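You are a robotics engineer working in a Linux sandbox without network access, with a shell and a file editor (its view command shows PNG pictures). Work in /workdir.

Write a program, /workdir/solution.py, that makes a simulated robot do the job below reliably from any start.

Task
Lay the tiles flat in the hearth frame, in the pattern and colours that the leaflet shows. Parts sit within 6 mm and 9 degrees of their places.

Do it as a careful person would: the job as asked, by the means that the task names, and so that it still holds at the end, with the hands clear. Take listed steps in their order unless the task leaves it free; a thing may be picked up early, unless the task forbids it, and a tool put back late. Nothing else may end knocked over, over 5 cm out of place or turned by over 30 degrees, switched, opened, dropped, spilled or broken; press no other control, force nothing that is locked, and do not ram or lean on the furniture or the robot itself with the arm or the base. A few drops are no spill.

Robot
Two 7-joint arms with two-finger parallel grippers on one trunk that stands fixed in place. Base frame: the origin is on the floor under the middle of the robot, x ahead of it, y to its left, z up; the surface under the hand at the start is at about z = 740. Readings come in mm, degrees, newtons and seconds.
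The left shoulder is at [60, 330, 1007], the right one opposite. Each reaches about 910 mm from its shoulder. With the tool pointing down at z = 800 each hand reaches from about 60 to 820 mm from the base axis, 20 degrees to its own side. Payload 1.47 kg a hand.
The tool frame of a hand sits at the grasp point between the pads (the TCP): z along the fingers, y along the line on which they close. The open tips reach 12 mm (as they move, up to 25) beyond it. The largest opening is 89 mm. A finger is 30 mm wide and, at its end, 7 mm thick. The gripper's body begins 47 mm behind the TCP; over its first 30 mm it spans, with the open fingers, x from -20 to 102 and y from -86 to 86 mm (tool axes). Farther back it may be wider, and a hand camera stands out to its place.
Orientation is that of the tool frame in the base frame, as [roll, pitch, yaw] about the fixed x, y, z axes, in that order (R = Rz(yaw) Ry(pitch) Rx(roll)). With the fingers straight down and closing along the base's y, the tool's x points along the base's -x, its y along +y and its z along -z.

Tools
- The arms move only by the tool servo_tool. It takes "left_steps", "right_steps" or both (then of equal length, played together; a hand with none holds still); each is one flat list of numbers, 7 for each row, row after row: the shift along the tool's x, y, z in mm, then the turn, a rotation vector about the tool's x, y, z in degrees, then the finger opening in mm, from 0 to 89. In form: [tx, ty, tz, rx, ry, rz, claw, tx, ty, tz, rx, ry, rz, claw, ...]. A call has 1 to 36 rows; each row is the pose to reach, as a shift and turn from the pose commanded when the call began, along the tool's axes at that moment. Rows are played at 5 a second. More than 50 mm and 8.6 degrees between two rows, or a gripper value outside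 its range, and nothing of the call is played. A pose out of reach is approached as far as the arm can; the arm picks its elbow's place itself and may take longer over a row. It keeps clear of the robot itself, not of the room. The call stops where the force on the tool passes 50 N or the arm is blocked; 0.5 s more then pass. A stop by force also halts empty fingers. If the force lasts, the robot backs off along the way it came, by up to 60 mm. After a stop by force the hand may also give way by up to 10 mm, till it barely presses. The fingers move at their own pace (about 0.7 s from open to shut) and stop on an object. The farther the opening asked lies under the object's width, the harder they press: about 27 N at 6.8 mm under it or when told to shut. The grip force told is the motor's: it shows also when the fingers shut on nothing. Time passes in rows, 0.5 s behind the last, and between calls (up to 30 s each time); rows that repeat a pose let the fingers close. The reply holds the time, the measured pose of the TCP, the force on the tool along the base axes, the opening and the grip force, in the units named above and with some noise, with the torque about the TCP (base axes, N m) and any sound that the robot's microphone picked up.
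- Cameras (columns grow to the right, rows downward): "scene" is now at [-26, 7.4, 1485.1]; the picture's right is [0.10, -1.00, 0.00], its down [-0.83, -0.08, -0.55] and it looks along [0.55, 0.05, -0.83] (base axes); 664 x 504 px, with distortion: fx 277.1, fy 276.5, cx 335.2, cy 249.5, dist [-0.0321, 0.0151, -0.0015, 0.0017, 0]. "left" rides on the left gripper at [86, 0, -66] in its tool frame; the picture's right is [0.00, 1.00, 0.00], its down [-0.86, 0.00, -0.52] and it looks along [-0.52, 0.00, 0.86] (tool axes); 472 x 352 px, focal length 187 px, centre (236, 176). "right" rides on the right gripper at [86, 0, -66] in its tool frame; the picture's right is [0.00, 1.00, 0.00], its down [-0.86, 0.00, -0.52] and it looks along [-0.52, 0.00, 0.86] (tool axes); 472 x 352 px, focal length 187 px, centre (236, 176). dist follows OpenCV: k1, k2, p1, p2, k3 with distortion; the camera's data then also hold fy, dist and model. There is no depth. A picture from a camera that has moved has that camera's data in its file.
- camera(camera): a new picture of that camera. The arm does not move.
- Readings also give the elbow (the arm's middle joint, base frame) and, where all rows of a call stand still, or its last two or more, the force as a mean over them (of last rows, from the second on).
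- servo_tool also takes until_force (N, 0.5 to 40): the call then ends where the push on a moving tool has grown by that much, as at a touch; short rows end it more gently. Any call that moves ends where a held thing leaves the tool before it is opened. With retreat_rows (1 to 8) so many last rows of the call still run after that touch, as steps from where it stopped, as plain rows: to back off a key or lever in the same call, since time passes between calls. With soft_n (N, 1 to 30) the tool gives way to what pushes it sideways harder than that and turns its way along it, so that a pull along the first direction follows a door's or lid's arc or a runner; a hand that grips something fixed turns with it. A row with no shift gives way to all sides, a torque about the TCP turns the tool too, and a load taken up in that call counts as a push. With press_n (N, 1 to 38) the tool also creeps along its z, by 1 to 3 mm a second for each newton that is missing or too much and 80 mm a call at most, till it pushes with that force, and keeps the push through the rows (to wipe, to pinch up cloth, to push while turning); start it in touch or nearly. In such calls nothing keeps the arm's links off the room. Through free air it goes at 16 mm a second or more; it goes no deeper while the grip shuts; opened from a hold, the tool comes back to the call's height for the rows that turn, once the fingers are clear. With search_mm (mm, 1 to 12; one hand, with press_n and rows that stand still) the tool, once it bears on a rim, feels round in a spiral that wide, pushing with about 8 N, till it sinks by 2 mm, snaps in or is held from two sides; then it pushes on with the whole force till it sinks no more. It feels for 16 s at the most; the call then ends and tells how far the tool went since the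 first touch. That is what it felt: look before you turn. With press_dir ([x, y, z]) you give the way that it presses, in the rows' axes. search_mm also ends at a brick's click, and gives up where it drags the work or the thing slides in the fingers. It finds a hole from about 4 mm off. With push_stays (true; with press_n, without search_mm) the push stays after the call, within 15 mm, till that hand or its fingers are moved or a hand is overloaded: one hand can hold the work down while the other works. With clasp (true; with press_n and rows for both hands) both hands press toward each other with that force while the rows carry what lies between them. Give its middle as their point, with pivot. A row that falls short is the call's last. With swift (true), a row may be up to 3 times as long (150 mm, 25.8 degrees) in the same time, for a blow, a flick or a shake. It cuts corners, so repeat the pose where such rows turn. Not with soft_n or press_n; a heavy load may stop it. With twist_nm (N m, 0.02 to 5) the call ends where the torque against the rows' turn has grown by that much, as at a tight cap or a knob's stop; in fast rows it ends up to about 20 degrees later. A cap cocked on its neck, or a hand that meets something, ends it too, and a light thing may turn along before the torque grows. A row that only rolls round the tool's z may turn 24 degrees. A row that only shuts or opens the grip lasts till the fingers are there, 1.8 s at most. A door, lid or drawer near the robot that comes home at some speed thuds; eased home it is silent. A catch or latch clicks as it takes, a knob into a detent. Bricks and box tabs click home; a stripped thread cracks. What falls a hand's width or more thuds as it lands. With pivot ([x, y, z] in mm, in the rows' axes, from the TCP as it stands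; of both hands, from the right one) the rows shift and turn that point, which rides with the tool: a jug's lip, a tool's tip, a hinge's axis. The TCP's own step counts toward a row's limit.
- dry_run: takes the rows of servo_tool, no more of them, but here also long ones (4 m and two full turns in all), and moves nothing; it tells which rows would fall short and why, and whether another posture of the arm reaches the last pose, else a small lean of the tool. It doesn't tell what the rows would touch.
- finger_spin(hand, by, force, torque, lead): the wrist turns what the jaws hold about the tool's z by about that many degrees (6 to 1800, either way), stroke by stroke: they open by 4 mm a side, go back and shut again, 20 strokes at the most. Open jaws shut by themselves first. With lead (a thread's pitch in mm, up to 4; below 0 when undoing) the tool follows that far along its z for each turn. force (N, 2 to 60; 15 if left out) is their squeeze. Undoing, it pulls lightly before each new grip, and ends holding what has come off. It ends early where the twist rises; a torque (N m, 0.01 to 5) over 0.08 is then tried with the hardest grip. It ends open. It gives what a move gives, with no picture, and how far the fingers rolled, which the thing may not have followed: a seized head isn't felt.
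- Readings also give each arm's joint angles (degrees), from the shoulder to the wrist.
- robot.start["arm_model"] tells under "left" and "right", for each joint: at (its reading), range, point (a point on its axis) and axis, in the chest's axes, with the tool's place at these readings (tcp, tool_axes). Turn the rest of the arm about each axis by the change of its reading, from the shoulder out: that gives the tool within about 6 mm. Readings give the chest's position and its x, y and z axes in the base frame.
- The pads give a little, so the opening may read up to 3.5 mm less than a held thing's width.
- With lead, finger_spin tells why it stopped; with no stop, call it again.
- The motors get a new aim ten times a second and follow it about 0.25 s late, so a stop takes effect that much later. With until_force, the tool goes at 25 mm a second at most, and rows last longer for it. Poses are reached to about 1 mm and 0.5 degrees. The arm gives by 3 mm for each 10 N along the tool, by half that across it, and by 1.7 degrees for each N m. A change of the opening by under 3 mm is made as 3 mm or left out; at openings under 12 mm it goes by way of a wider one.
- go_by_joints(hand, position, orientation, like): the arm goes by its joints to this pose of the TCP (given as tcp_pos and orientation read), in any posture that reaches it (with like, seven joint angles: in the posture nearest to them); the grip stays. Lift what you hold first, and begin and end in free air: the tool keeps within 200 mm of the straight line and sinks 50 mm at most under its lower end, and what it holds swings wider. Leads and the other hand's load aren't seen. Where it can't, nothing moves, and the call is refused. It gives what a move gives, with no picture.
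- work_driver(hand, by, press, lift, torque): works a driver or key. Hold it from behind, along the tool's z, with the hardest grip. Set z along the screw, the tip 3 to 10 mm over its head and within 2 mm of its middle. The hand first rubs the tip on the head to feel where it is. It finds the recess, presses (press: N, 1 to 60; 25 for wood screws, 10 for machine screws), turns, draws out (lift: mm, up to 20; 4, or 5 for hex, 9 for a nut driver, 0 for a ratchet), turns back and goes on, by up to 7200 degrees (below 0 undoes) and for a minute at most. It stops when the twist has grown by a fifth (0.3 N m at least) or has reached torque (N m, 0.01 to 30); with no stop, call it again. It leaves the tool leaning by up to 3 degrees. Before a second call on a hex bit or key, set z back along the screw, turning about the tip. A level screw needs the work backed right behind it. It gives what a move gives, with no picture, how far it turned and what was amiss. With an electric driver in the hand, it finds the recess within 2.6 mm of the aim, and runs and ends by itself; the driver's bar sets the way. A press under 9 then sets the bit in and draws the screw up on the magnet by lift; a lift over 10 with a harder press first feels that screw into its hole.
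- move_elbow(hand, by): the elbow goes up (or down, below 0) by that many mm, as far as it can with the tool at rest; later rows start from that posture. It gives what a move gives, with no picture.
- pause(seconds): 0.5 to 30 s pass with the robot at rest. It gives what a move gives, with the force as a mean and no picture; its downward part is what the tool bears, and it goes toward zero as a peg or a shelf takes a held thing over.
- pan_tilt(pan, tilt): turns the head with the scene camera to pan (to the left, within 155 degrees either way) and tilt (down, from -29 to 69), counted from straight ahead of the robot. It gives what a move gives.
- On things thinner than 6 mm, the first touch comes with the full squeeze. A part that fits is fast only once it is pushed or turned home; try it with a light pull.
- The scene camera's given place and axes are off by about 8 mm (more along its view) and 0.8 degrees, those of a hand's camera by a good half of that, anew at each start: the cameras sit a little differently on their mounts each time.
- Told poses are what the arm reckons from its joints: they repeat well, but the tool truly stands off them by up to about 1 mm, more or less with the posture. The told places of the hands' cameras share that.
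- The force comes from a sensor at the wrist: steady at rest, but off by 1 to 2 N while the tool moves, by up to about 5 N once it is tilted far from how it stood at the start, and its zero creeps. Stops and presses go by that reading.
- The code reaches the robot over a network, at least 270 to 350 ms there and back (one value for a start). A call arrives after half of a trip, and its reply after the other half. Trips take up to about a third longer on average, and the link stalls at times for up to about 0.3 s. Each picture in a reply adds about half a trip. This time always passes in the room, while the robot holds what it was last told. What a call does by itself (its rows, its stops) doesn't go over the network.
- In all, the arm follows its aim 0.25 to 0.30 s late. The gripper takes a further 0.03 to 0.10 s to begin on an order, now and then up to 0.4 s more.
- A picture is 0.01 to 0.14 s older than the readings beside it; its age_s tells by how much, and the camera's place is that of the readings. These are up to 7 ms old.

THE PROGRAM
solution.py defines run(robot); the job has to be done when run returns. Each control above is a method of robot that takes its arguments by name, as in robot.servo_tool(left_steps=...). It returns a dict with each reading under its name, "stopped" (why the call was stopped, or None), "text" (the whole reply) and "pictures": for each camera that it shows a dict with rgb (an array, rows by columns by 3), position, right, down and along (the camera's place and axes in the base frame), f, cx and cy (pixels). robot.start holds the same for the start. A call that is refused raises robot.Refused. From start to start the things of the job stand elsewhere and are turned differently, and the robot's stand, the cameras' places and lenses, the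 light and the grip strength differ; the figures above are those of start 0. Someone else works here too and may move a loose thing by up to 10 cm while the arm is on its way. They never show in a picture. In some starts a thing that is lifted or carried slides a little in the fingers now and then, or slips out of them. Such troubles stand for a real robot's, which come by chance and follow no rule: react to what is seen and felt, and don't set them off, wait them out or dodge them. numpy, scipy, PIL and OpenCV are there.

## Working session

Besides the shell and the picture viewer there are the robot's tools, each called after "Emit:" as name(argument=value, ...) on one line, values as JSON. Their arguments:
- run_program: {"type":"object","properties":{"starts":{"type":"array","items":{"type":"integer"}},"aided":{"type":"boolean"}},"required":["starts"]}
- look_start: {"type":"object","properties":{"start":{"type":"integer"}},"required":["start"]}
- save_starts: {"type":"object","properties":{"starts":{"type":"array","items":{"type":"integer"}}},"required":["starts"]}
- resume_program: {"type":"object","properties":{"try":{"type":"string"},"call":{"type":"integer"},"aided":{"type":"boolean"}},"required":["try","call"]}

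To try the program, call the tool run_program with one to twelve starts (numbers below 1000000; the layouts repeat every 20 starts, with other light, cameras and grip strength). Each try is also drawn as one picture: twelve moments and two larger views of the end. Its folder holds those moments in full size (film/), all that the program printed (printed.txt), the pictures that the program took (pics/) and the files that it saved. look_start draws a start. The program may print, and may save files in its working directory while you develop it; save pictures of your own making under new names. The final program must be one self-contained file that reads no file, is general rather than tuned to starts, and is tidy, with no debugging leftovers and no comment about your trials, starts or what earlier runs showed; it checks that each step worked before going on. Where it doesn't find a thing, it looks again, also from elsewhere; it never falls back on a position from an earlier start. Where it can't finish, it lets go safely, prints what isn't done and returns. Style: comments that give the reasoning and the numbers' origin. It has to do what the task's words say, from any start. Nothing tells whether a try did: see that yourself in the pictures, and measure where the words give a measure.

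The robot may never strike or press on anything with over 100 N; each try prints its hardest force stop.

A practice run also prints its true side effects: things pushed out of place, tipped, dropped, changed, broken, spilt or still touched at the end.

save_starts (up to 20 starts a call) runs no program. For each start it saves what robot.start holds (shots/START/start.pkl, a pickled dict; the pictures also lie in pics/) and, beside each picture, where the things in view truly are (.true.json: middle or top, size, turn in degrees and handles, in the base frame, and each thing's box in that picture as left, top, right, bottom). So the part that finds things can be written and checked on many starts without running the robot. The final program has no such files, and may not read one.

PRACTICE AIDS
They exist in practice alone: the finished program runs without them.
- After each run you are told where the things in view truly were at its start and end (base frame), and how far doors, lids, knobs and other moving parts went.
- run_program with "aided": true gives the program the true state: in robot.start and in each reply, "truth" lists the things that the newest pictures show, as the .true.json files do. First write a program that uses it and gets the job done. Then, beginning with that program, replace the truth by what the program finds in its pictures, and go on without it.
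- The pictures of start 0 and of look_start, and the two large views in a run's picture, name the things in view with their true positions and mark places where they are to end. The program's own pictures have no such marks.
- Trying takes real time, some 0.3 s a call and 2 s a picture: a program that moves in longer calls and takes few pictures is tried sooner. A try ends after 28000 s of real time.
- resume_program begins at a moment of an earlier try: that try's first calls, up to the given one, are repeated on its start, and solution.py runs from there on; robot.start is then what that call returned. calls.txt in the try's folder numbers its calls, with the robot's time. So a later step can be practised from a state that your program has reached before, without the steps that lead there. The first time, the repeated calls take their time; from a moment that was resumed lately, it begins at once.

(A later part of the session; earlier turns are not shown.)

```bash
cd /workdir; ls runs/003_start0 runs/003_start0/pics; cut -c1-420 runs/003_start0/printed.txt | grep -v -e '^right_' -e '^chest' | head -150
```

```text
runs/003_start0:
calls.txt
film
film.png
log.pkl
pics
printed.txt
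solution.py

runs/003_start0/pics:
000_left.json
000_left.png
000_right.json
000_right.png
000_scene.json
000_scene.png
003_scene.json
003_scene.png
005_left.json
005_left.png
008_left.json
008_left.png
010_left.json
010_left.png
012_left.json
012_left.png
015_left.json
015_left.png
018_left.json
018_left.png
021_left.json
021_left.png
023_left.json
023_left.png
026_left.json
026_left.png
028_left.json
028_left.png
030_left.json
030_left.png
033_left.json
033_left.png
036_left.json
036_left.png
038_left.json
038_left.png
041_left.json
041_left.png
043_left.json
043_left.png
046_left.json
046_left.png
048_left.json
048_left.png
054_left.json
054_left.png
061_left.json
061_left.png
080_left.json
080_left.png
dict_keys(['stopped', 'text', 'time', 'left_tcp_pos', 'left_orientation', 'left_wrist_force', 'left_ft_torque', 'left_finger_gap', 'left_gripper_force', 'left_joint angles', 'left_elbow', 'right_tcp_pos', 'right_orientation', 'right_wrist_force', 'right_ft_torque', 'right_finger_gap', 'right_gripper_force', 'right_joint angles', 'right_elbow', 'chest position', 'chest axes', 'head pan, tilt', 'truth', 'pictures', 'ar
move right [ 380 -450 1030] -> [ 379.5 -449.6 1030. ] [180.0, 0.0, 179.9] F [0.1, 0.3, 0.5] gap 88.8 0.0 q [-66.3, -34.6, 35.6, 131.3, 19.8, 78.7, 140.3] None [] 1.5
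time: 1.5
left_tcp_pos: [461.8, 27.3, 1021.9]
left_orientation: [180.0, 0.0, 179.9]
left_wrist_force: [0.2, 0.0, -0.2]
left_ft_torque: [0.0, 0.03, 0.0]
left_finger_gap: 88.8
left_gripper_force: 0.1
left_joint angles: [24.9, 4.9, 12.6, 102.2, -1.1, 73.0, -142.2]
left_elbow: [124.0, 286.9, 1294.9]
right joints allow a turn about the tool's z of: [90.0, -360.0]
head pan, tilt: [5.5, 56.4]
move left [ 380  400 1030] -> [ 379.1  400.1 1029.6] [-180.0, 0.2, -159.8] F [0.2, 0.3, 0.0] gap 88.8 0.0 q [5.7, -31.1, -14.4, 134.4, -7.6, 75.9, -164.7] None [] 4.8
taken
move left [ 490.  -10. 1000.] -> [490.3 -10.2 999.5] [-179.9, 0.0, -179.8] F [-0.1, 0.3, -0.2] gap 88.8 0.1 q [28.6, 14.4, 11.2, 93.8, -2.8, 72.1, -139.5] None [] 8.9
move left [610.  50. 950.] -> [593.9  42.5 956.2] [179.9, -21.6, 179.9] F [0.0, 0.3, -0.3] gap 88.8 0.1 q [22.2, 61.5, 10.2, 23.3, 1.2, 114.7, -151.2] None [] 11.4
move left [610. -70. 950.] -> [592.1  38.1 956.6] [179.9, -21.4, 180.0] F [0.1, 0.6, -0.5] gap 88.8 0.1 q [22.5, 61.6, 10.3, 23.0, 1.2, 114.7, -150.7] None [] 12.9
move left [630. -70. 880.] -> [611.6  39.3 897.8] [-179.8, -21.4, -179.7] F [0.2, 0.4, -0.7] gap 88.8 0.0 q [21.7, 66.9, 11.0, 23.3, -0.1, 109.2, -151.9] None [] 14.8
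move left [630.  50. 880.] -> [611.4 159.2 898.4] [-179.9, -21.4, -179.9] F [0.1, 0.6, -0.2] gap 88.8 0.0 q [8.3, 44.7, 11.2, 62.7, -1.3, 93.6, -162.0] None [] 17.1
move left [550. -10. 900.] -> [530.1  98.4 913.4] [-179.9, 3.7, -179.8] F [0.0, 0.2, 0.0] gap 88.8 0.1 q [13.3, 11.3, 14.3, 113.3, -5.6, 52.5, -149.2] None [] 19.4
move left [540. -10. 880.] -> [521.1  98.5 892.7] [-179.9, 3.7, -179.8] F [0.2, 0.2, 0.3] gap 88.8 0.0 q [13.4, 11.6, 14.4, 116.7, -6.0, 49.0, -148.4] None [] 20.8
move left [530. -10. 830.] -> [514.2  98.4 842.2] [-179.9, 3.7, -179.7] F [0.2, 0.0, 0.0] gap 88.8 0.1 q [13.9, 15.4, 14.1, 120.9, -8.1, 41.2, -146.4] None [] 22.9
move left [525.4  25.4 860. ] -> [508.2 133.8 871.6] [-177.3, 2.7, -135.0] F [0.0, 0.1, -0.2] gap 88.8 0.0 q [15.1, 8.5, 9.2, 124.4, -4.2, 43.8, -107.9] None [] 25.8
move left [490.  40. 880.] -> [471.3 148.5 889.4] [-176.1, 0.0, -89.7] F [0.1, 0.0, 0.0] gap 88.8 0.0 q [16.5, -0.3, 7.9, 131.9, -2.2, 44.9, -63.8] None [] 28.7
move left [490.  30. 830.] -> [474.5 138.3 839.3] [-176.2, 0.0, -89.7] F [0.3, -0.3, 0.1] gap 88.8 0.2 q [17.1, 6.6, 8.3, 133.2, -4.3, 36.9, -61.1] None [] 30.8
move left [454.6  25.4 860. ] -> [437.2 133.7 867.5] [-177.5, -2.8, -44.9] F [0.0, 0.1, -0.1] gap 88.8 0.1 q [19.3, -2.3, 8.7, 138.3, -1.9, 40.5, -15.4] None [] 33.7
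move left [440. -10. 880.] -> [422.1  98.5 886.4] [179.7, -3.9, 0.1] F [0.1, 0.0, 0.1] gap 88.8 0.1 q [20.4, -3.6, 12.9, 136.1, -1.5, 44.1, 34.4] None [] 36.6
move left [454.6 -45.4 860. ] -> [437.9  62.6 867. ] [177.2, -2.5, 45.2] F [0.2, 0.2, 0.0] gap 88.8 0.0 q [21.9, 4.7, 14.2, 130.1, -4.7, 42.4, 84.6] None [] 39.5
move left [490. -60. 860.] -> [472.6  48.3 869.6] [176.4, 0.1, 90.1] F [0.2, 0.2, 0.2] gap 88.8 0.2 q [24.9, 10.8, 10.4, 121.7, -5.6, 44.9, 129.1] None [] 42.4
move left [440. -10. 860.] -> [422.8  98.3 866.6] [179.7, -3.6, 0.1] F [0.4, 0.1, -0.1] gap 88.8 0.0 q [19.0, -1.1, 14.2, 136.9, -2.2, 41.0, 34.9] None [] 46.5
move left [490. -10. 860.] -> [472.7  98.  869.3] [-176.2, -0.1, -89.9] F [0.1, 0.3, 0.2] gap 88.8 0.0 q [15.1, 6.2, 15.0, 127.9, -4.9, 42.9, -56.4] None [] 50.6
move left [490. -10. 860.] -> [472.7  98.2 869.3] [-179.8, 3.7, -179.8] F [0.1, 0.0, 0.3] gap 88.8 0.0 q [9.4, 6.4, 20.8, 127.9, -5.8, 42.9, -145.7] None [] 54.7
move left [490. -10. 800.] -> [476.4  98.6 809.3] [-179.8, 3.5, -179.8] F [0.5, 0.2, 0.1] gap 0.0 21.8 q [14.1, 14.1, 15.3, 129.5, -9.4, 34.1, -143.2] None [] 57.2
move left [490. -10. 765.] -> [478.8  97.6 787.8] [-179.8, 3.5, -179.8] F [0.0, 0.1, 0.6] gap 0.0 21.4 q [14.6, 17.5, 14.6, 129.3, -11.4, 31.1, -141.8] stopped in row 14 (left hand): the force on the tool changed by as much as was asked; the commanded pose now lies on the row's line, as far along as the tool got [] 61.1
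time: 61.1
left_tcp_pos: [478.8, 97.6, 787.8]
left_orientation: [-179.8, 3.5, -179.8]
left_wrist_force: [0.0, 0.1, 0.6]
left_ft_torque: [0.03, 0.02, 0.01]
left_finger_gap: 0.0
left_gripper_force: 21.4
left_joint angles: [14.6, 17.5, 14.6, 129.3, -11.4, 31.1, -141.8]
left_elbow: [189.1, 283.0, 1270.9]
left joints allow a turn about the tool's z of: [70.0, -360.0]
head pan, tilt: [5.5, 56.4]
stopped in row 14 (left hand): the force on the tool changed by as much as was asked; the commanded pose now lies on the row's line, as far along as the tool got
time: 62.4
left_tcp_pos: [478.8, 97.4, 787.8]
left_orientation: [-179.8, 3.5, -179.8]
left_wrist_force: [0.2, 0.0, 0.4]
left_mean force: [0.17, 0.04, 0.41]
left_ft_torque: [-0.01, 0.05, 0.0]
left_finger_gap: 0.0
left_gripper_force: 20.9
left_joint angles: [14.6, 17.5, 14.6, 129.3, -11.4, 31.1, -141.8]
left_elbow: [189.1, 283.0, 1270.9]
head pan, tilt: [5.5, 56.4]
move left [490. -10. 800.] -> [486.9  25.5 796.5] [179.9, 3.5, -179.6] F [0.1, -0.7, 0.4] gap 0.0 0.2 q [20.9, 23.5, 15.6, 118.2, -13.8, 37.0, -133.6] stopped in row 5 (left hand): the force on the tool passed its limit at 50 N (the readings are from after the stop); the commanded pose is now the measured one [] 64.1
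move left [490. -10. 800.] -> [489.5  -9.7 799.7] [-179.9, -0.1, 179.9] F [0.2, 0.2, -0.3] gap 38.8 0.1 q [22.2, 28.5, 17.5, 109.3, -11.8, 44.0, -133.9] None [] 66.1
move left [490. -10. 765.] -> [490.2  -9.9 795.5] [180.0, -0.1, 179.9] F [0.2, 0.2, 0.4] gap 38.8 0.1 q [22.3, 29.1, 17.4, 109.2, -12.1, 43.5, -133.7] stopped in row 5 (left hand): the force on the tool changed by as much as was asked; the commanded pose now lies on the row's line, as far along as the tool got [] 68.3
time: 68.3
left_tcp_pos: [490.2, -9.9, 795.5]
left_orientation: [180.0, -0.1, 179.9]
left_wrist_force: [0.2, 0.2, 0.4]
left_ft_torque: [0.02, 0.04, 0.0]
left_finger_gap: 38.8
left_gripper_force: 0.1
left_joint angles: [22.3, 29.1, 17.4, 109.2, -12.1, 43.5, -133.7]
left_elbow: [226.1, 244.9, 1239.2]
left joints allow a turn about the tool's z of: [70.0, -350.0]
head pan, tilt: [5.5, 56.4]
stops so far: 1, the hardest at 50 N
stopped in row 5 (left hand): the force on the tool changed by as much as was asked; the commanded pose now lies on the row's line, as far along as the tool got
time: 69.6
left_tcp_pos: [490.2, -10.0, 795.5]
left_orientation: [180.0, -0.1, 179.9]
left_wrist_force: [0.3, 0.1, 0.4]
left_mean force: [0.25, 0.15, 0.42]
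left_ft_torque: [0.02, 0.02, -0.01]
left_finger_gap: 38.8
left_gripper_force: 0.1
left_joint angles: [22.3, 29.1, 17.4, 109.2, -12.1, 43.5, -133.7]
left_elbow: [226.1, 244.9, 1239.2]
head pan, tilt: [5.5, 56.4]
stops so far: 1, the hardest at 50 N
move left [490. -10. 800.] -> [489.9  -9.8 799.7] [-179.9, -0.1, 179.9] F [0.1, 0.1, -0.1] gap 38.8 0.0 q [22.1, 28.6, 17.6, 109.2, -11.8, 44.0, -133.8] None [] 70.8
move left [490. -10. 800.] -> [489.9  -9.8 799.6] [-179.9, -0.1, 179.9] F [0.0, 0.2, 0.1] gap 56.0 0.0 q [22.1, 28.6, 17.6, 109.2, -11.8, 44.0, -133.8] None [] 72.7
move left [490. -10. 765.] -> [490.2 -10.1 793.1] [180.0, -0.1, 179.9] F [0.2, 0.1, 0.5] gap 56.0 0.4 q [22.3, 29.4, 17.4, 109.2, -12.3, 43.3, -133.5] stopped in row 5 (left hand): the force on the tool changed by as much as was asked; the commanded pose now lies on the row's line, as far along as the tool got [] 75.0
time: 75.0
left_tcp_pos: [490.2, -10.1, 793.1]
left_orientation: [180.0, -0.1, 179.9]
left_wrist_force: [0.2, 0.1, 0.5]
left_ft_torque: [0.0, 0.03, 0.0]
left_finger_gap: 56.0
left_gripper_force: 0.4
left_joint angles: [22.3, 29.4, 17.4, 109.2, -12.3, 43.3, -133.5]
left_elbow: [227.0, 244.0, 1237.8]
left joints allow a turn about the tool's z of: [70.0, -350.0]
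head pan, tilt: [5.5, 56.4]
stops so far: 1, the hardest at 50 N
stopped in row 5 (left hand): the force on the tool changed by as much as was asked; the commanded pose now lies on the row's line, as far along as the tool got
time: 76.3
left_tcp_pos: [490.1, -10.1, 793.2]
left_orientation: [180.0, -0.1, 179.9]
left_wrist_force: [0.1, 0.0, 0.6]
left_mean force: [0.36, 0.1, 0.29]
left_ft_torque: [0.02, 0.01, 0.0]
left_finger_gap: 56.0
left_gripper_force: 0.8
left_joint angles: [22.3, 29.4, 17.4, 109.2, -12.2, 43.2, -133.5]
left_elbow: [227.0, 244.0, 1237.8]
head pan, tilt: [5.5, 56.4]
stops so far: 1, the hardest at 50 N
move left [490. -10. 800.] -> [489.8  -9.7 799.5] [-179.9, -0.1, 179.9] F [0.1, 0.1, -0.1] gap 56.0 0.1 q [22.0, 28.6, 17.7, 109.2, -11.9, 44.0, -133.7] None [] 77.6
move left [490. -10. 810.] -> [489.6  -9.9 809.8] [-179.9, 0.0, 179.9] F [0.3, 0.1, 0.3] gap 0.0 22.5 q [21.7, 27.5, 18.1, 109.1, -11.5, 45.1, -134.0] None [] 79.2
move left [400. -10. 810.] -> [399.4  -9.8 809.8] [-179.9, 0.0, 179.9] F [0.5, 0.5, -0.1] gap 0.0 22.6 q [23.4, 16.7, 21.9, 125.6, -9.6, 39.2, -128.1] None [] 80.8
move left [400. -10. 780.] -> [399.7 -10.2 795.4] [-179.9, 0.0, 179.9] F [0.1, 0.3, 0.5] gap 0.0 21.6 q [23.8, 18.8, 21.3, 125.7, -11.0, 37.2, -127.2] stopped in row 9 (left hand): the force on the tool changed by as much as was asked; the commanded pose now lies on the row's line, as far along as the tool got [] 83.5
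[399.8, -10.3, 795.4] [0.2, 0.4, 0.0]
move left [400. -10. 810.] -> [400.3  -9.4 810.1] [-179.9, 0.0, 179.9] F [0.4, 0.1, 0.1] gap 0.0 21.9 q [23.1, 16.8, 22.1, 125.5, -9.7, 39.2, -128.2] None [] 86.0
move left [360.  50. 810.] -> [360.4  50.8 809.7] [-179.8, 0.0, 179.9] F [0.2, 0.3, 0.2] gap 0.0 21.6 q [18.9, 5.0, 23.7, 140.9, -3.4, 34.4, -134.7] None [] 87.7
move left [360.  50. 765.] -> [360.3  50.3 776.5] [-179.9, 0.0, 179.9] F [0.1, 0.0, 0.6] gap 0.0 22.2 q [19.7, 10.7, 22.4, 141.4, -8.2, 28.8, -131.2] stopped in row 19 (left hand): the force on the tool changed by as much as was asked; the commanded pose now lies on the row's line, as far along as the tool got [] 92.3
[360.3, 50.3, 776.5] [0.2, 0.2, 0.4]
move left [360.  50. 810.] -> [359.2  49.8 810.1] [-179.9, 0.0, 179.9] F [0.1, -0.1, -0.1] gap 0.0 22.3 q [18.6, 5.0, 24.3, 140.9, -3.4, 34.5, -134.5] None [] 94.8
move left [490. -10. 900.] -> [489.6 -10.2 899.7] [-179.8, -0.1, 179.8] F [0.4, -0.1, 0.0] gap 88.8 0.0 q [18.7, 19.7, 22.0, 104.5, -8.4, 57.3, -136.1] None [] 96.9
move left [490. 190. 980.] -> [489.5 190.4 979.9] [179.8, 0.0, -89.8] F [0.2, 0.3, 0.0] gap 88.8 0.0 q [8.4, -3.7, 9.4, 118.9, 0.8, 64.9, -72.4] None [] 100.3
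{'stopped': None, 'text': 'left hand would fall short: row 2 (row 2: joint 7 at its end (1 is at the shoulder); short by 0.0 mm and 12.0 degrees; another posture of the arm reaches the last pose)', 'left hand would fall short': 'row 2 (row 2: joint 7 at its end (1 is at the shoulder); short by 0.0 mm and 12.0 degrees; another posture of the arm reaches the last pose)', 'truth': [{'name': 'square tile', 'centre': [349
```

View /workdir/runs/003_start0/film.png

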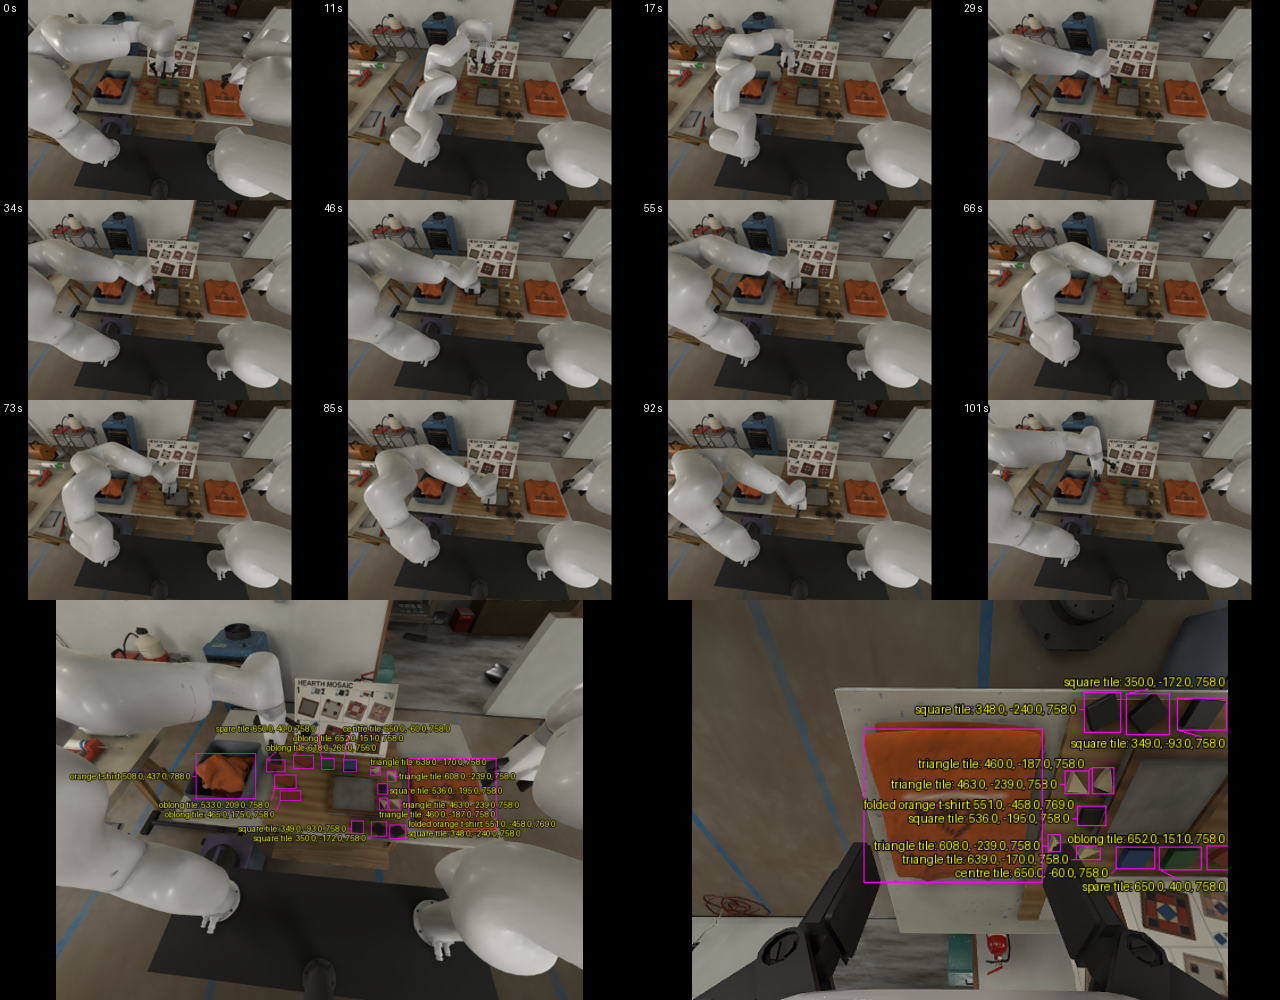

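```bash
cd /workdir; cat > mont.py <<'E'
import sys
from PIL import Image
def mont(files,out,cols=3,scale=1.0):
    ims=[Image.open(f).convert('RGB') for f in files]
    w=int(max(i.width for i in ims)*scale);h=int(max(i.height for i in ims)*scale)
    W=Image.new('RGB',(w*cols,h*((len(ims)+cols-1)//cols)))
    for k,i in enumerate(ims): W.paste(i.resize((int(i.width*scale),int(i.height*scale)),Image.LANCZOS),((k%cols)*w,(k//cols)*h))
    W.save(out)
if __name__=='__main__':
    mont(sys.argv[4:],sys.argv[1],int(sys.argv[2]),float(sys.argv[3]))
E
P=runs/003_start0/pics; python3 mont.py v/a.png 2 1.7 $P/008_left.png $P/012_left.png $P/021_left.png $P/030_left.png;  python3 mont.py v/b.png 2 1.7 $P/036_left.png $P/054_left.png $P/061_left.png $P/080_left.png; head -20 runs/003_start0/calls.txt | cut -c1-200
```

```text
1 1.5 s servo_tool
2 4.8 s servo_tool
3 5.1 s camera
4 8.9 s servo_tool
5 9.2 s camera
6 11.4 s servo_tool
7 11.7 s camera
8 12.9 s servo_tool
9 13.2 s camera
10 14.8 s servo_tool
11 15.0 s camera
12 17.1 s servo_tool
13 17.4 s camera
14 19.4 s servo_tool
15 20.8 s servo_tool
16 21.1 s camera
17 22.9 s servo_tool
18 23.2 s camera
19 25.8 s servo_tool
20 26.1 s camera
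```

View /workdir/v/a.png

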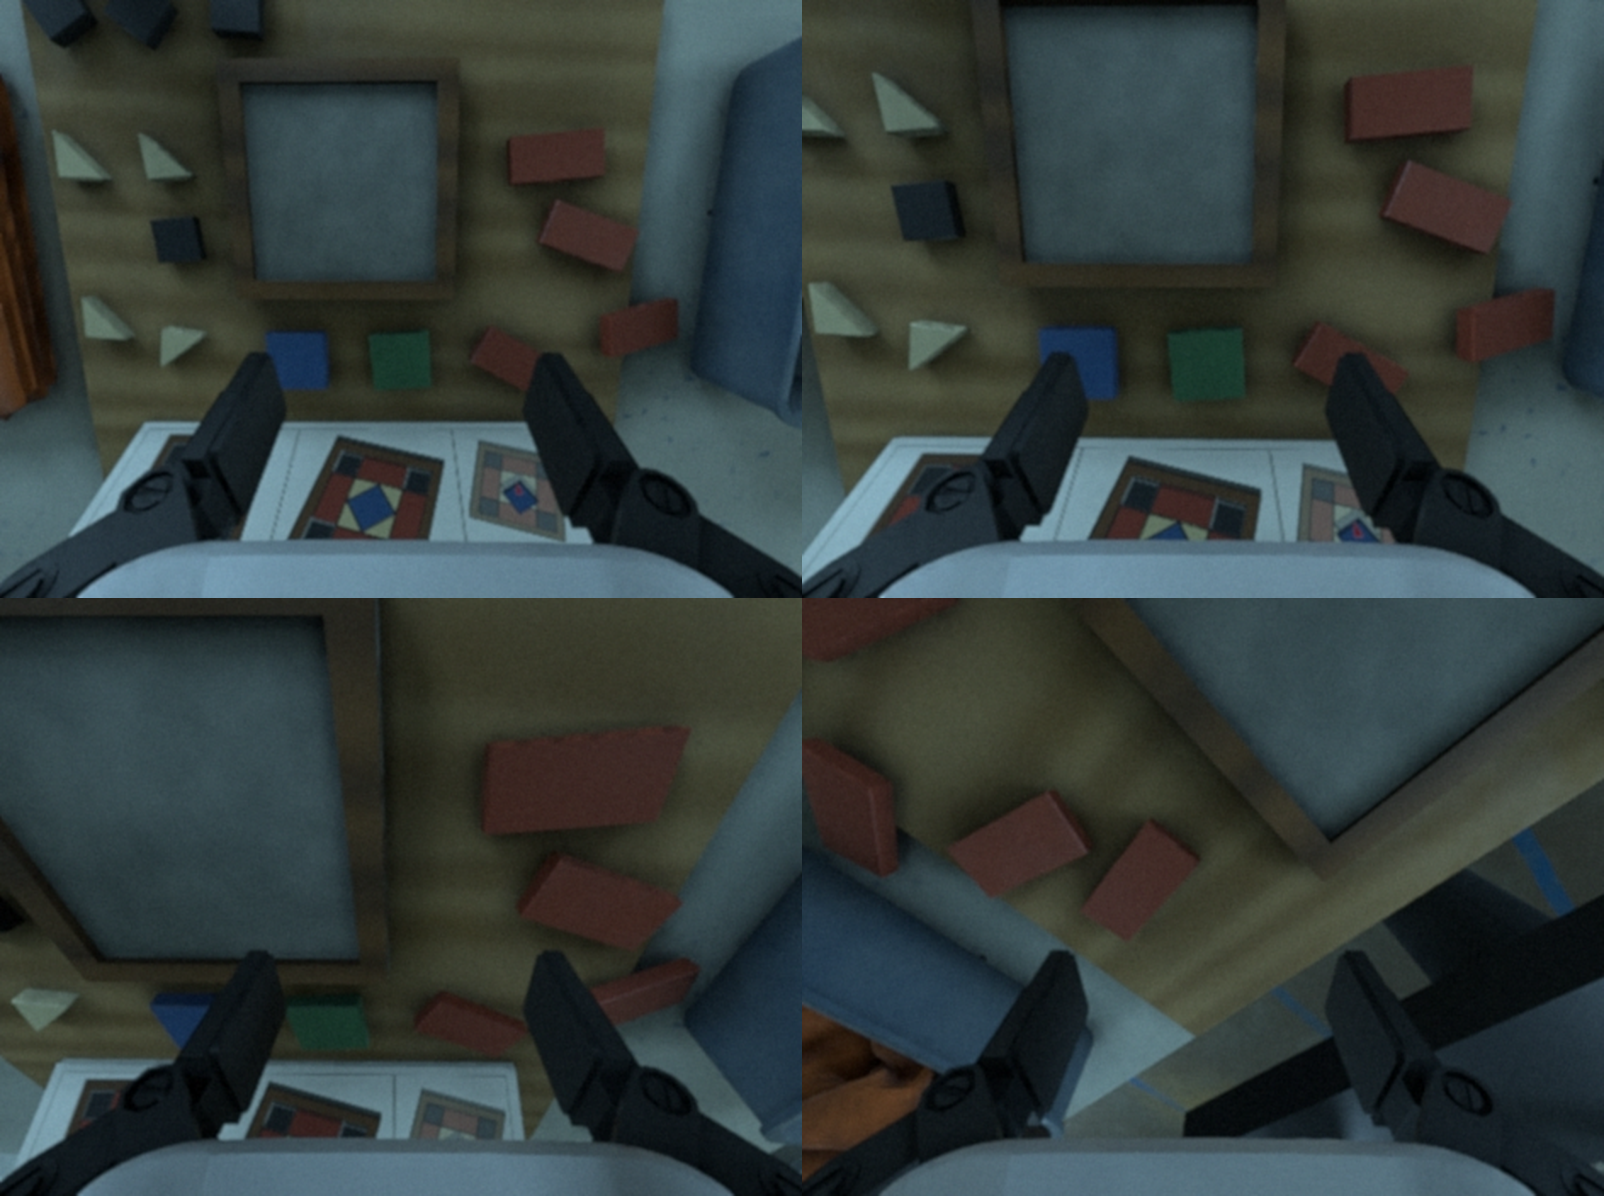

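View /workdir/v/b.png

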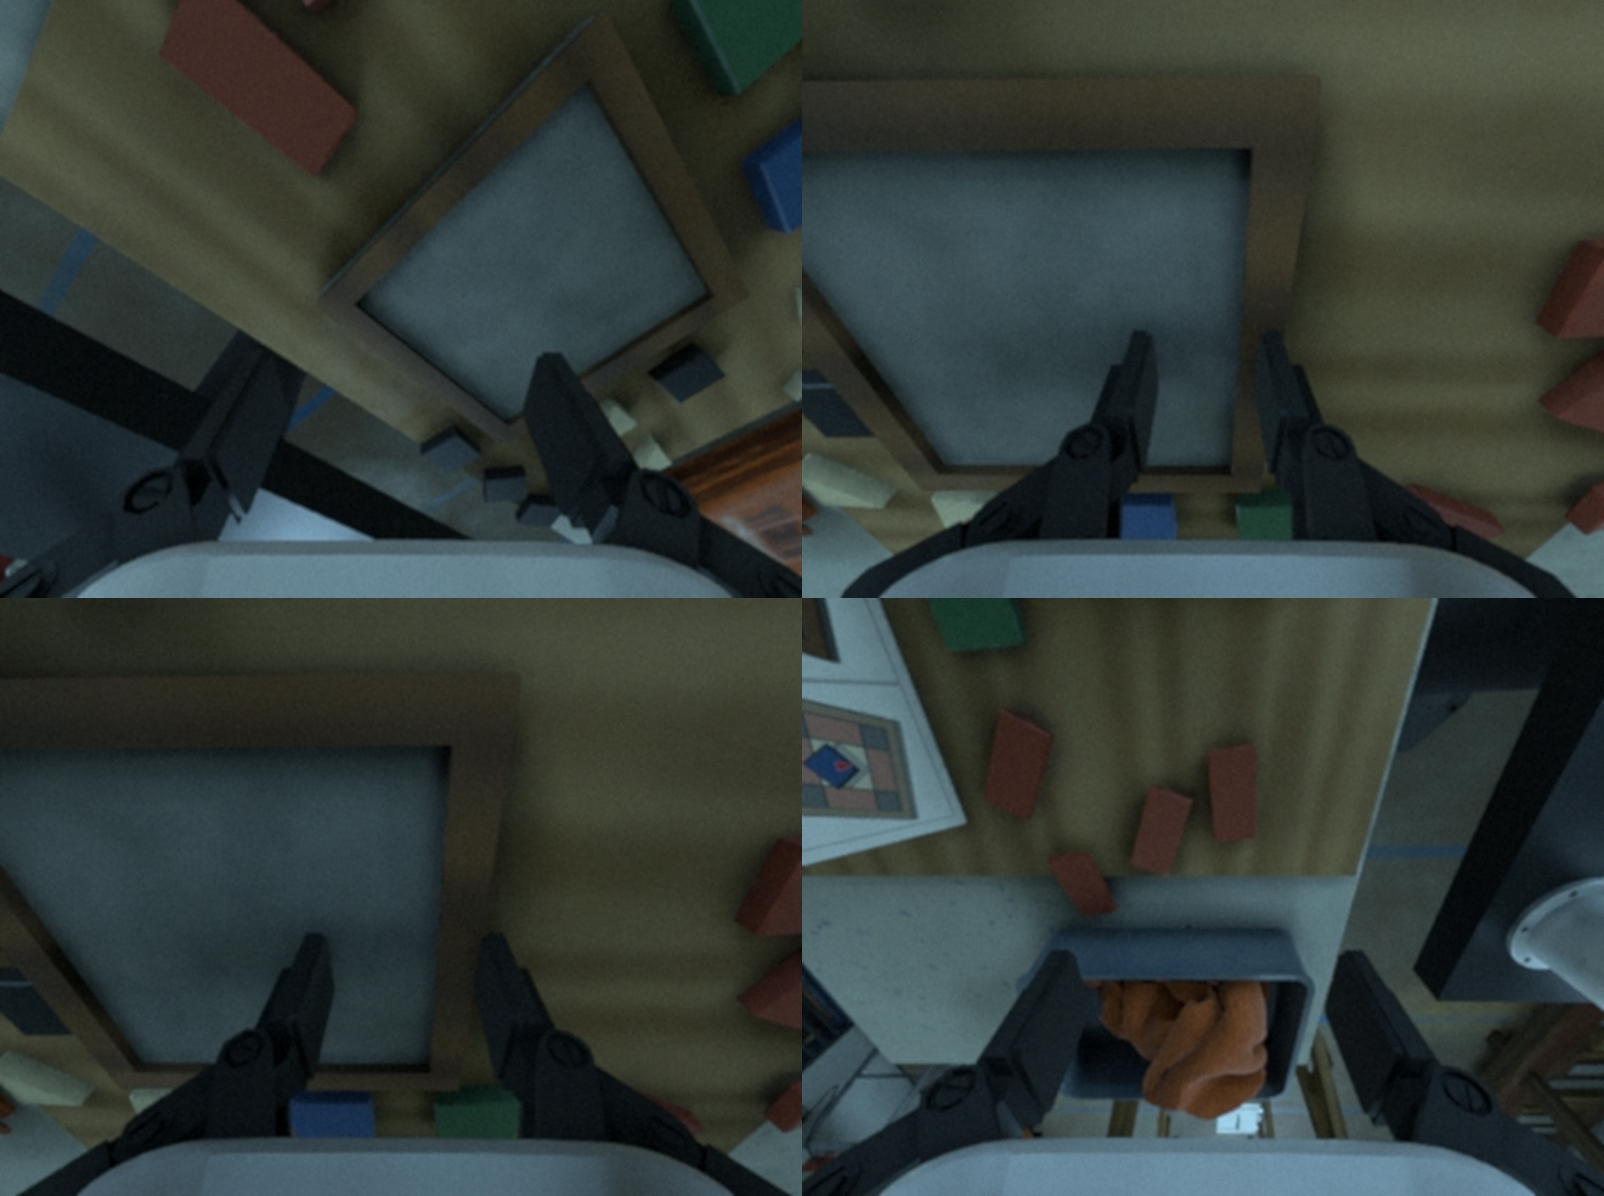

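```bash
cd /workdir; cat > t1.py <<'E'
import pickle,numpy as np,cv2
log=pickle.load(open('runs/003_start0/log.pkl','rb'))
def rect(p,z,x0,x1,y0,y1,s):
    ys,xs=np.meshgrid(np.arange(y1,y0,-1/s),np.arange(x1,x0,-1/s))
    P=np.stack([xs,ys,np.full_like(xs,z)],-1)-p['position']
    d=P@p['along'];u=p['f']*(P@p['right'])/d+p['cx']-.5;v=p['f']*(P@p['down'])/d+p['cy']-.5
    return cv2.remap(p['rgb'],u.astype('f4'),v.astype('f4'),cv2.INTER_CUBIC)
r=dict(log)['leaf1'];p=r['pictures']['left']
x0,x1,y0,y1,s=300,800,-300,340,2
im=rect(p,765,x0,x1,y0,y1,s); im=np.clip(im*1.8,0,255).astype('u1')
for t in r['truth']:
    if 'tile' in t['name'] or 'frame' in t['name']:
        c=np.array(t['centre'][:2]);a=np.radians(t['yaw']);R=np.array([[np.cos(a),-np.sin(a)],[np.sin(a),np.cos(a)]])
        h=np.array(t['size'][:2])/2
        f=lambda q:(int((y1-q[1])*s),int((x1-q[0])*s))
        P=[f(c+R@(h*k)) for k in [(1,1),(-1,1),(-1,-1),(1,-1)]]
        cv2.polylines(im,[np.array(P)],True,(255,0,255)); cv2.line(im,f(c),f(c+R@[25,0]),(255,0,0)); cv2.line(im,f(c),f(c+R@[0,25]),(0,255,0))
cv2.imwrite('v/a.png',im[...,::-1])
E
python3 t1.py
```

```text
(no output)
```

View /workdir/v/a.png

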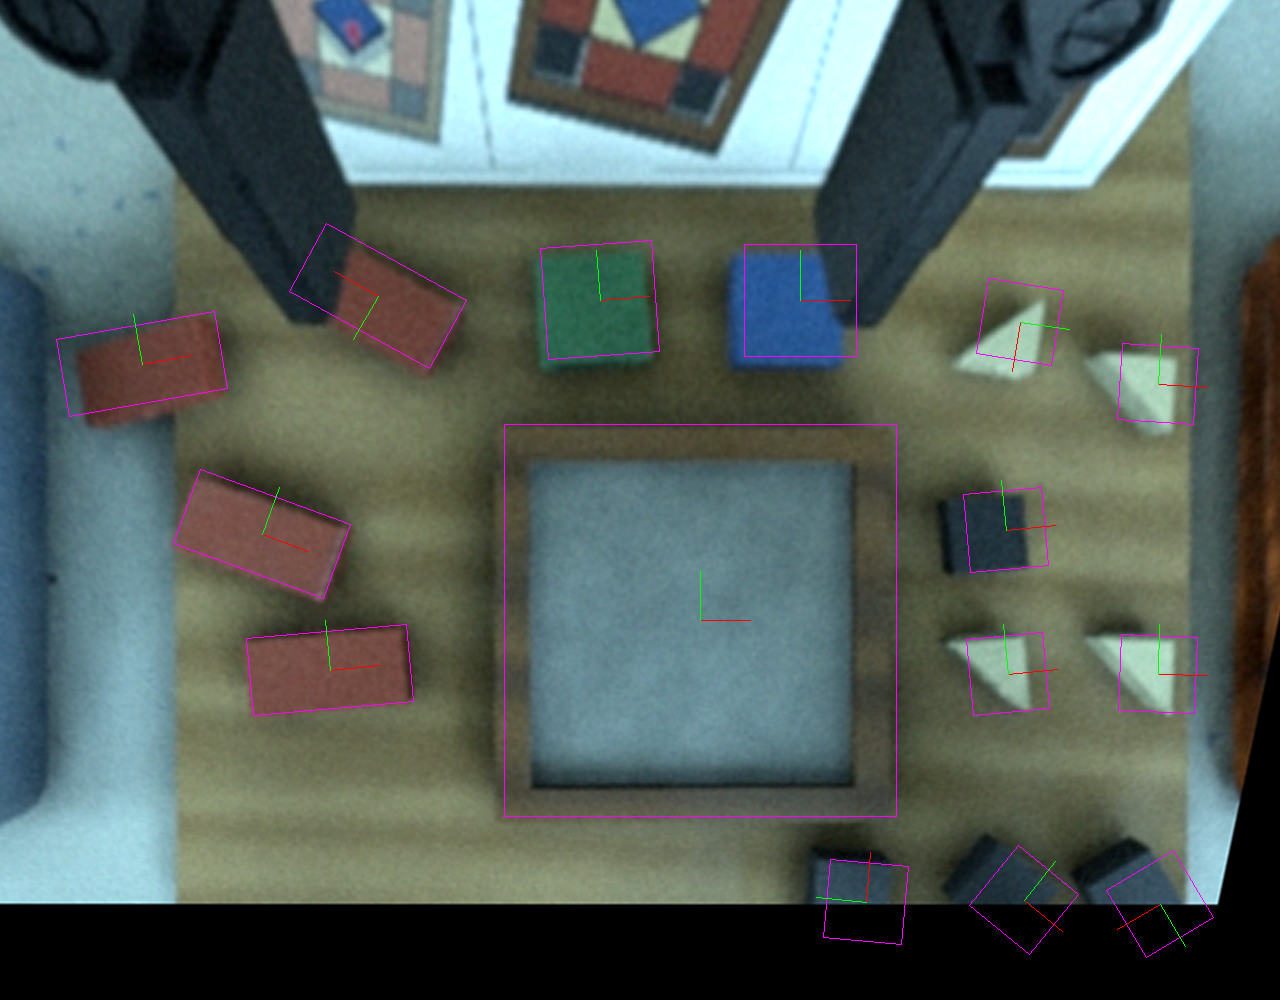

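```bash
cd /workdir; cat > solution.py <<'E'
import numpy as np, pickle, time
from scipy.spatial.transform import Rotation as Rot

def wrap(a, m=360): return (a+m/2)%m-m/2
def down(yaw, lean=0):
    return (Rot.from_euler('z', yaw, degrees=True)*Rot.from_euler('x',180,degrees=True)*Rot.from_euler('y',lean,degrees=True)).as_matrix()
def tip(gap): return 12.2+np.sqrt(55**2-(gap/2-9)**2)-42
def unit(a): return np.array([np.cos(np.radians(a)),np.sin(np.radians(a))])
LOG=[]
class Arm:
    def __init__(s, robot, side):
        s.robot=robot; s.side=side; s.sg=1 if side=='left' else -1; s.take(robot.start); s.p=s.mp.copy(); s.R=s.mR.copy(); s.gap=89
        s.sh=np.array([60,330*s.sg])
    def az(s,p): return np.degrees(np.arctan2(p[1]-s.sh[1],p[0]-s.sh[0]))
    def take(s,r):
        s.r=r; s.mp=np.array(r[s.side+'_tcp_pos'],float); s.mR=Rot.from_euler('xyz',r[s.side+'_orientation'],degrees=True).as_matrix()
    def yaw(s):
        y=np.degrees(np.arctan2(s.R[1,1],s.R[0,1]))+90
        ref=s.az(s.p)+s.sg*s.r[s.side+'_joint angles'][6]
        return ref+wrap(y-ref)
    def move(s,p,yaw=None,gap=None,lean=0,step=35,hold=1,**kw):
        y0=s.yaw(); p=np.array(p,float)
        y1=y0 if yaw is None else s.az(p)+wrap(yaw-s.az(p)); gap=s.gap if gap is None else gap
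        l0=np.degrees(np.arcsin(s.R[2,0]))
        n=int(max(1,np.ceil(np.linalg.norm(p-s.p)/step),np.ceil(np.hypot(y1-y0,lean-l0)/8)))
        P=[(s.p+(p-s.p)*i/n,down(y0+(y1-y0)*i/n,l0+(lean-l0)*i/n)) for i in list(range(1,n+1))+[n]*hold]
        while P:
            part,P=P[:20],P[20:]
            rows=[]
            for q,R in part: rows+=list(s.R.T@(q-s.p))+list(Rot.from_matrix(s.R.T@R).as_rotvec(degrees=True))+[gap]
            r=s.robot.servo_tool(**{s.side+'_steps':[float(x) for x in rows]},**kw)
            s.take(r); s.gap=gap; s.p,s.R=part[-1]
            off=np.linalg.norm(s.mp-s.p)
            if r['stopped'] or off>2.5:
                s.p=s.mp.copy(); s.R=s.mR.copy(); 
                if not r['stopped']: print('SHORT',r['text'])
                break
        print('move',s.side,np.round(p,1),round(y1,1),'->',s.mp,r[s.side+'_orientation'],'F',r[s.side+'_wrist_force'],'gap',r[s.side+'_finger_gap'],r[s.side+'_gripper_force'],'q',r[s.side+'_joint angles'],(r['stopped'] or '')[:70],r['time'],[k for k in r if 'sound' in k or 'hear' in k])
        return r
    def park(s):
        s.move([*s.p[:2],max(s.p[2],960)])
        s.move([330,430*s.sg,1000],s.az([330,430*s.sg])-90*s.sg)

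def run(robot):
    try: job(robot)
    finally: pickle.dump(LOG,open('log.pkl','wb'))

def job(robot):
    def snap(c,tag):
        r=robot.camera(camera=c); LOG.append((tag,r)); return r
    L=Arm(robot,'left'); R=Arm(robot,'right')
    for A in (R,L):
        p=[330,430*A.sg,1020]; az=A.az(p); yaw=az-90*A.sg
        r=robot.go_by_joints(hand=A.side,position=p,orientation=[180,0,yaw],like=[-20,-30,0,130,0,70,-90])
        print(r['text'])
        A.take(r); A.p=A.mp.copy(); A.R=A.mR.copy()
    T=snap('scene','scene')['truth']
    F=np.array([t for t in T if t['name']=='hearth frame'][0]['centre'][:2])
    for A in (R,L):
        az=A.az(F)
        for phi,z,rad,lean in [(-90,960,0,20),(-140,860,50,0),(-70,930,20,10),(0,860,50,0),(70,930,20,10),(140,860,50,0)]:
            yaw=az+phi*A.sg
            A.move([*(F-unit(yaw)*rad),z],yaw,lean=-lean,hold=2); snap(A.side,f'cal {A.side}')
        A.move([*F,830],az-90*A.sg,gap=0); A.move([*F,800]); snap(A.side,'closed')
        A.move([*F,770],step=2,hold=0,until_force=3); A.move([*F,830],gap=89)
        floor=None
        if A is R: A.park()
    active=L
    slots=[('square tile',np.array([x,y])*61.5,0) for x in(1,-1) for y in(1,-1)]+[('oblong tile',unit(a)*61.5,a+90) for a in(0,90,180,270)]+[('triangle tile',unit(a)*43.3,a+90) for a in (45,135,225,315)]+[('centre tile',np.zeros(2),45)]
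    T=[t for t in T if 'tile' in t['name']]
    for name,off,syaw in slots:
        t=[t for t in T if t['name']==name]
        if not t: continue
        t=t[0]; T.remove(t); S=F+off
        c=np.array(t['centre'][:2]); yaw=t['yaw']; w={'s':39,'o':39,'t':26.6,'c':56}[name[0]]
        if name[0]=='t': c=c+unit(yaw+45)*13.3; yaw+=135
        if t['tilt']: print('tilted, skip'); 
        A=min((L,R),key=lambda A:max(np.linalg.norm(c-A.sh),np.linalg.norm(S-A.sh))+(0 if A is active else 40))
        if A is not active: active.park(); active=A; A.move([*F,960],A.az(F)-90*A.sg)
        per=90 if name[0] in 'sc' else 180
        opts=[(yaw+a,syaw+a+b) for a in range(0,360,per) for b in range(0,360,360 if name[0]=='t' else per)]
        def cost(o):
            a=wrap(o[0]-A.az(c));b=wrap(o[1]-A.az(S))
            return 10*max(0,abs(a)-150)+10*max(0,abs(b)-150)+abs(a-b)*.2+abs(wrap(o[0]-(180+60*A.sg)))+1000*(c[0]>F[0]+100 and unit(o[0])[0]>.3)+1000*(c[1]>F[1]+200 and unit(o[0])[1]>.3)
        py,sy=min(opts,key=cost)
        print('=====',name,t,A.side,py,sy)
        A.move([*F,860],py,gap=89)
        A.move([*(c-unit(py)*30),850],py,hold=2); snap(A.side,'far '+name)
        A.move([*c,805],py,gap=w+12,hold=3); snap(A.side,'near '+name)
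        z=765-6+tip(w)
        if t['tilt']: z=753.5+tip(w)
        A.move([*c,z],step=5,until_force=6)
        A.move([*c,z],gap=0,hold=2); snap(A.side,'grip '+name)
        A.move([*c,830],hold=2); snap(A.side,'lift '+name)
        if t['tilt']:
            q=F+[-150,100]
            A.move([*q,830]); A.move([*q,z+12]);A.move([*q,z-3],step=2,until_force=3); snap(A.side,'setdown'); A.move(A.p,gap=w+14,hold=2); A.move([*q,830],gap=89,hold=2)
            r=snap(A.side,'after setdown'); 
            t=min([u for u in r['truth'] if u['name']==name],key=lambda u:np.linalg.norm(u['centre'][:2]-q)); print(t); T.insert(0,t); slots.insert([i for i,s_ in enumerate(slots) if s_[1] is off][0]+1,(name,off.copy(),syaw)); continue
        A.move([*F,830]); A.move([*S,830],sy,hold=2); snap(A.side,'over '+name)
        z=771+tip(w)
        A.move([*S,z+7+4],hold=2); snap(A.side,'hover '+name)
        A.move([*S,z+1],step=2,until_force=4); snap(A.side,'in '+name)
        A.move(A.p,gap=w+8,hold=2)
        A.move([*S,840],gap=89,hold=2); r=snap(A.side,'placed '+name)
        print('   slot',S,syaw,min([u for u in r['truth'] if u['name']==name],key=lambda u:np.linalg.norm(u['centre'][:2]-S)))
    A.move([*F,900],hold=2); snap(A.side,'final')
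    A.park(); snap('scene','end')
E
```

```text
(no output)
```

Emit:
run_program(starts=[0], aided=true)

```text
start 0: the program crashed; ended at 8 s after 3 calls; force stops 0; side effects: none; picture: runs/004_start0/film.png
truly, at the start (base frame, mm): square tile middle [349.0, -93.0, 758.0], turned -5.0 degrees; oblong tile middle [533.0, 209.0, 758.0], turned -110.0 degrees; triangle tile middle [463.0, -164.0, 758.0], turned -85.0 degrees; square tile middle [348.0, -240.0, 758.0], turned 121.0 degrees; oblong tile middle [465.0, 175.0, 758.0], turned -85.0 degrees; triangle tile middle [463.0, -239.0, 758.0], turned -92.0 degrees; square tile middle [535.0, -163.0, 758.0], turned -85.0 degrees; oblong tile middle [618.0, 269.0, 756.0], turned -80.0 degrees; triangle tile middle [639.0, -170.0, 758.0], turned 171.0 degrees; square tile middle [350.0, -172.0, 758.0], turned -129.0 degrees; oblong tile middle [652.0, 151.0, 758.0], turned 61.0 degrees; triangle tile middle [608.0, -239.0, 758.0], turned -94.0 degrees; centre tile middle [650.0, -60.0, 758.0], turned -90.0 degrees; hearth frame middle [490.0, -10.0, 761.0], turned -90.0 degrees; folded orange t-shirt middle [551.0, -458.0, 769.0], turned -89.0 degrees; tiling board middle [625.0, -10.0, 746.0], turned -90.0 degrees
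truly, at the end (base frame, mm): square tile middle [349.0, -93.0, 758.0], turned -5.0 degrees; oblong tile middle [533.0, 209.0, 758.0], turned -110.0 degrees; triangle tile middle [463.0, -164.0, 758.0], turned -85.0 degrees; square tile middle [348.0, -240.0, 758.0], turned 121.0 degrees; oblong tile middle [465.0, 175.0, 758.0], turned -85.0 degrees; triangle tile middle [463.0, -239.0, 758.0], turned -92.0 degrees; square tile middle [535.0, -163.0, 758.0], turned -85.0 degrees; oblong tile middle [618.0, 269.0, 756.0], turned -80.0 degrees; triangle tile middle [639.0, -170.0, 758.0], turned 171.0 degrees; square tile middle [350.0, -172.0, 758.0], turned -129.0 degrees; oblong tile middle [652.0, 151.0, 758.0], turned 61.0 degrees; triangle tile middle [608.0, -239.0, 758.0], turned -94.0 degrees; centre tile middle [650.0, -60.0, 758.0], turned -90.0 degrees; orange t-shirt middle [508.0, 437.0, 788.0], its own corners (two of the hem, then the upper outer ends) [[516.0, 343.0, 747.0], [489.0, 447.0, 746.0], [637.0, 356.0, 756.0], [448.0, 367.0, 745.0]], the middle of its top edge [540.0, 547.0, 749.0], 12% lying open; laundry tote middle [530.0, 445.0, 782.0], turned -90.0 degrees; folded orange t-shirt middle [551.0, -458.0, 769.0], turned -89.0 degrees
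time: 5.6
left_tcp_pos: [461.8, 27.4, 1021.9]
left_orientation: [180.0, 0.0, 179.9]
left_wrist_force: [-0.1, -0.2, 0.0]
left_ft_torque: [0.02, -0.01, 0.0]
left_finger_gap: 88.8
left_gripper_force: 0.1
left_joint angles: [24.9, 4.9, 12.6, 102.2, -1.1, 73.0, -142.2]
left_elbow: [124.1, 287.9, 1294.9]
right_tcp_pos: [329.6, -430.5, 1019.6]
right_orientation: [179.9, -0.1, 69.7]
right_wrist_force: [0.2, 0.1, 0.3]
right_ft_torque: [-0.02, 0.04, -0.01]
right_finger_gap: 88.8
right_gripper_force: 0.0
right_joint angles: [-13.7, -38.4, -5.2, 141.5, -3.2, 76.7, -86.7]
right_elbow: [-78.1, -300.9, 1269.2]
chest position: [0.1, 0.1, 1006.9]
chest axes: [[1.0, 0.0, 0.0], [0.0, 1.0, 0.0], [0.0, 0.0, 1.0]]
head pan, tilt: [5.5, 56.4]
time: 7.7
left_tcp_pos: [329.8, 430.8, 1019.2]
left_orientation: [179.9, 0.1, -69.3]
left_wrist_force: [0.0, 0.1, 0.4]
left_ft_torque: [-0.01, -0.01, 0.0]
left_finger_gap: 88.8
left_gripper_force: 0.0
left_joint angles: [-14.0, -38.1, -4.9, 141.4, -3.2, 76.7, -86.5]
left_elbow: [-77.1, 301.0, 1270.1]
right_tcp_pos: [329.8, -430.2, 1019.8]
right_orientation: [179.9, -0.1, 69.6]
right_wrist_force: [-0.1, 0.2, 0.2]
right_ft_torque: [-0.04, -0.01, 0.0]
right_finger_gap: 88.8
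right_gripper_force: 0.1
right_joint angles: [-13.7, -38.4, -5.2, 141.5, -3.2, 76.7, -86.6]
right_elbow: [-78.1, -300.9, 1269.2]
chest position: [-0.0, 0.1, 1006.9]
chest axes: [[1.0, 0.0002, 0.0], [-0.0002, 1.0, 0.0], [0.0, 0.0, 1.0]]
head pan, tilt: [5.5, 56.4]
Traceback (most recent call last):
  File "solution.py", line 45, in run
    try: job(robot)
         ~~~^^^^^^^
  File "solution.py", line 58, in job
    F=np.array([t for t in T if t['name']=='hearth frame'][0]['centre'][:2])
               ~~~~~~~~~~~~~~~~~~~~~~~~~~~~~~~~~~~~~~~~~~~^^^
IndexError: list index out of range
```

```bash
cd /workdir; python3 - <<'E'
s=open('solution.py').read()
s=s.replace("T=snap('scene','scene')['truth']","T=snap('scene','scene')['truth']; T=T+[t for t in robot.start['truth'] if t['centre'] not in [u['centre'] for u in T]]")
s=s.replace("        print(r['text'])\n        A.take","        A.take")
s=s.replace("print('   slot',S,syaw,min([u for u in r['truth'] if u['name']==name],key=lambda u:np.linalg.norm(u['centre'][:2]-S)))","print('   slot',S,syaw,min([u for u in r['truth'] if u['name']==name],key=lambda u:np.linalg.norm(u['centre'][:2]-S),default=None))")
open('solution.py','w').write(s)
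E
```

```text
(no output)
```

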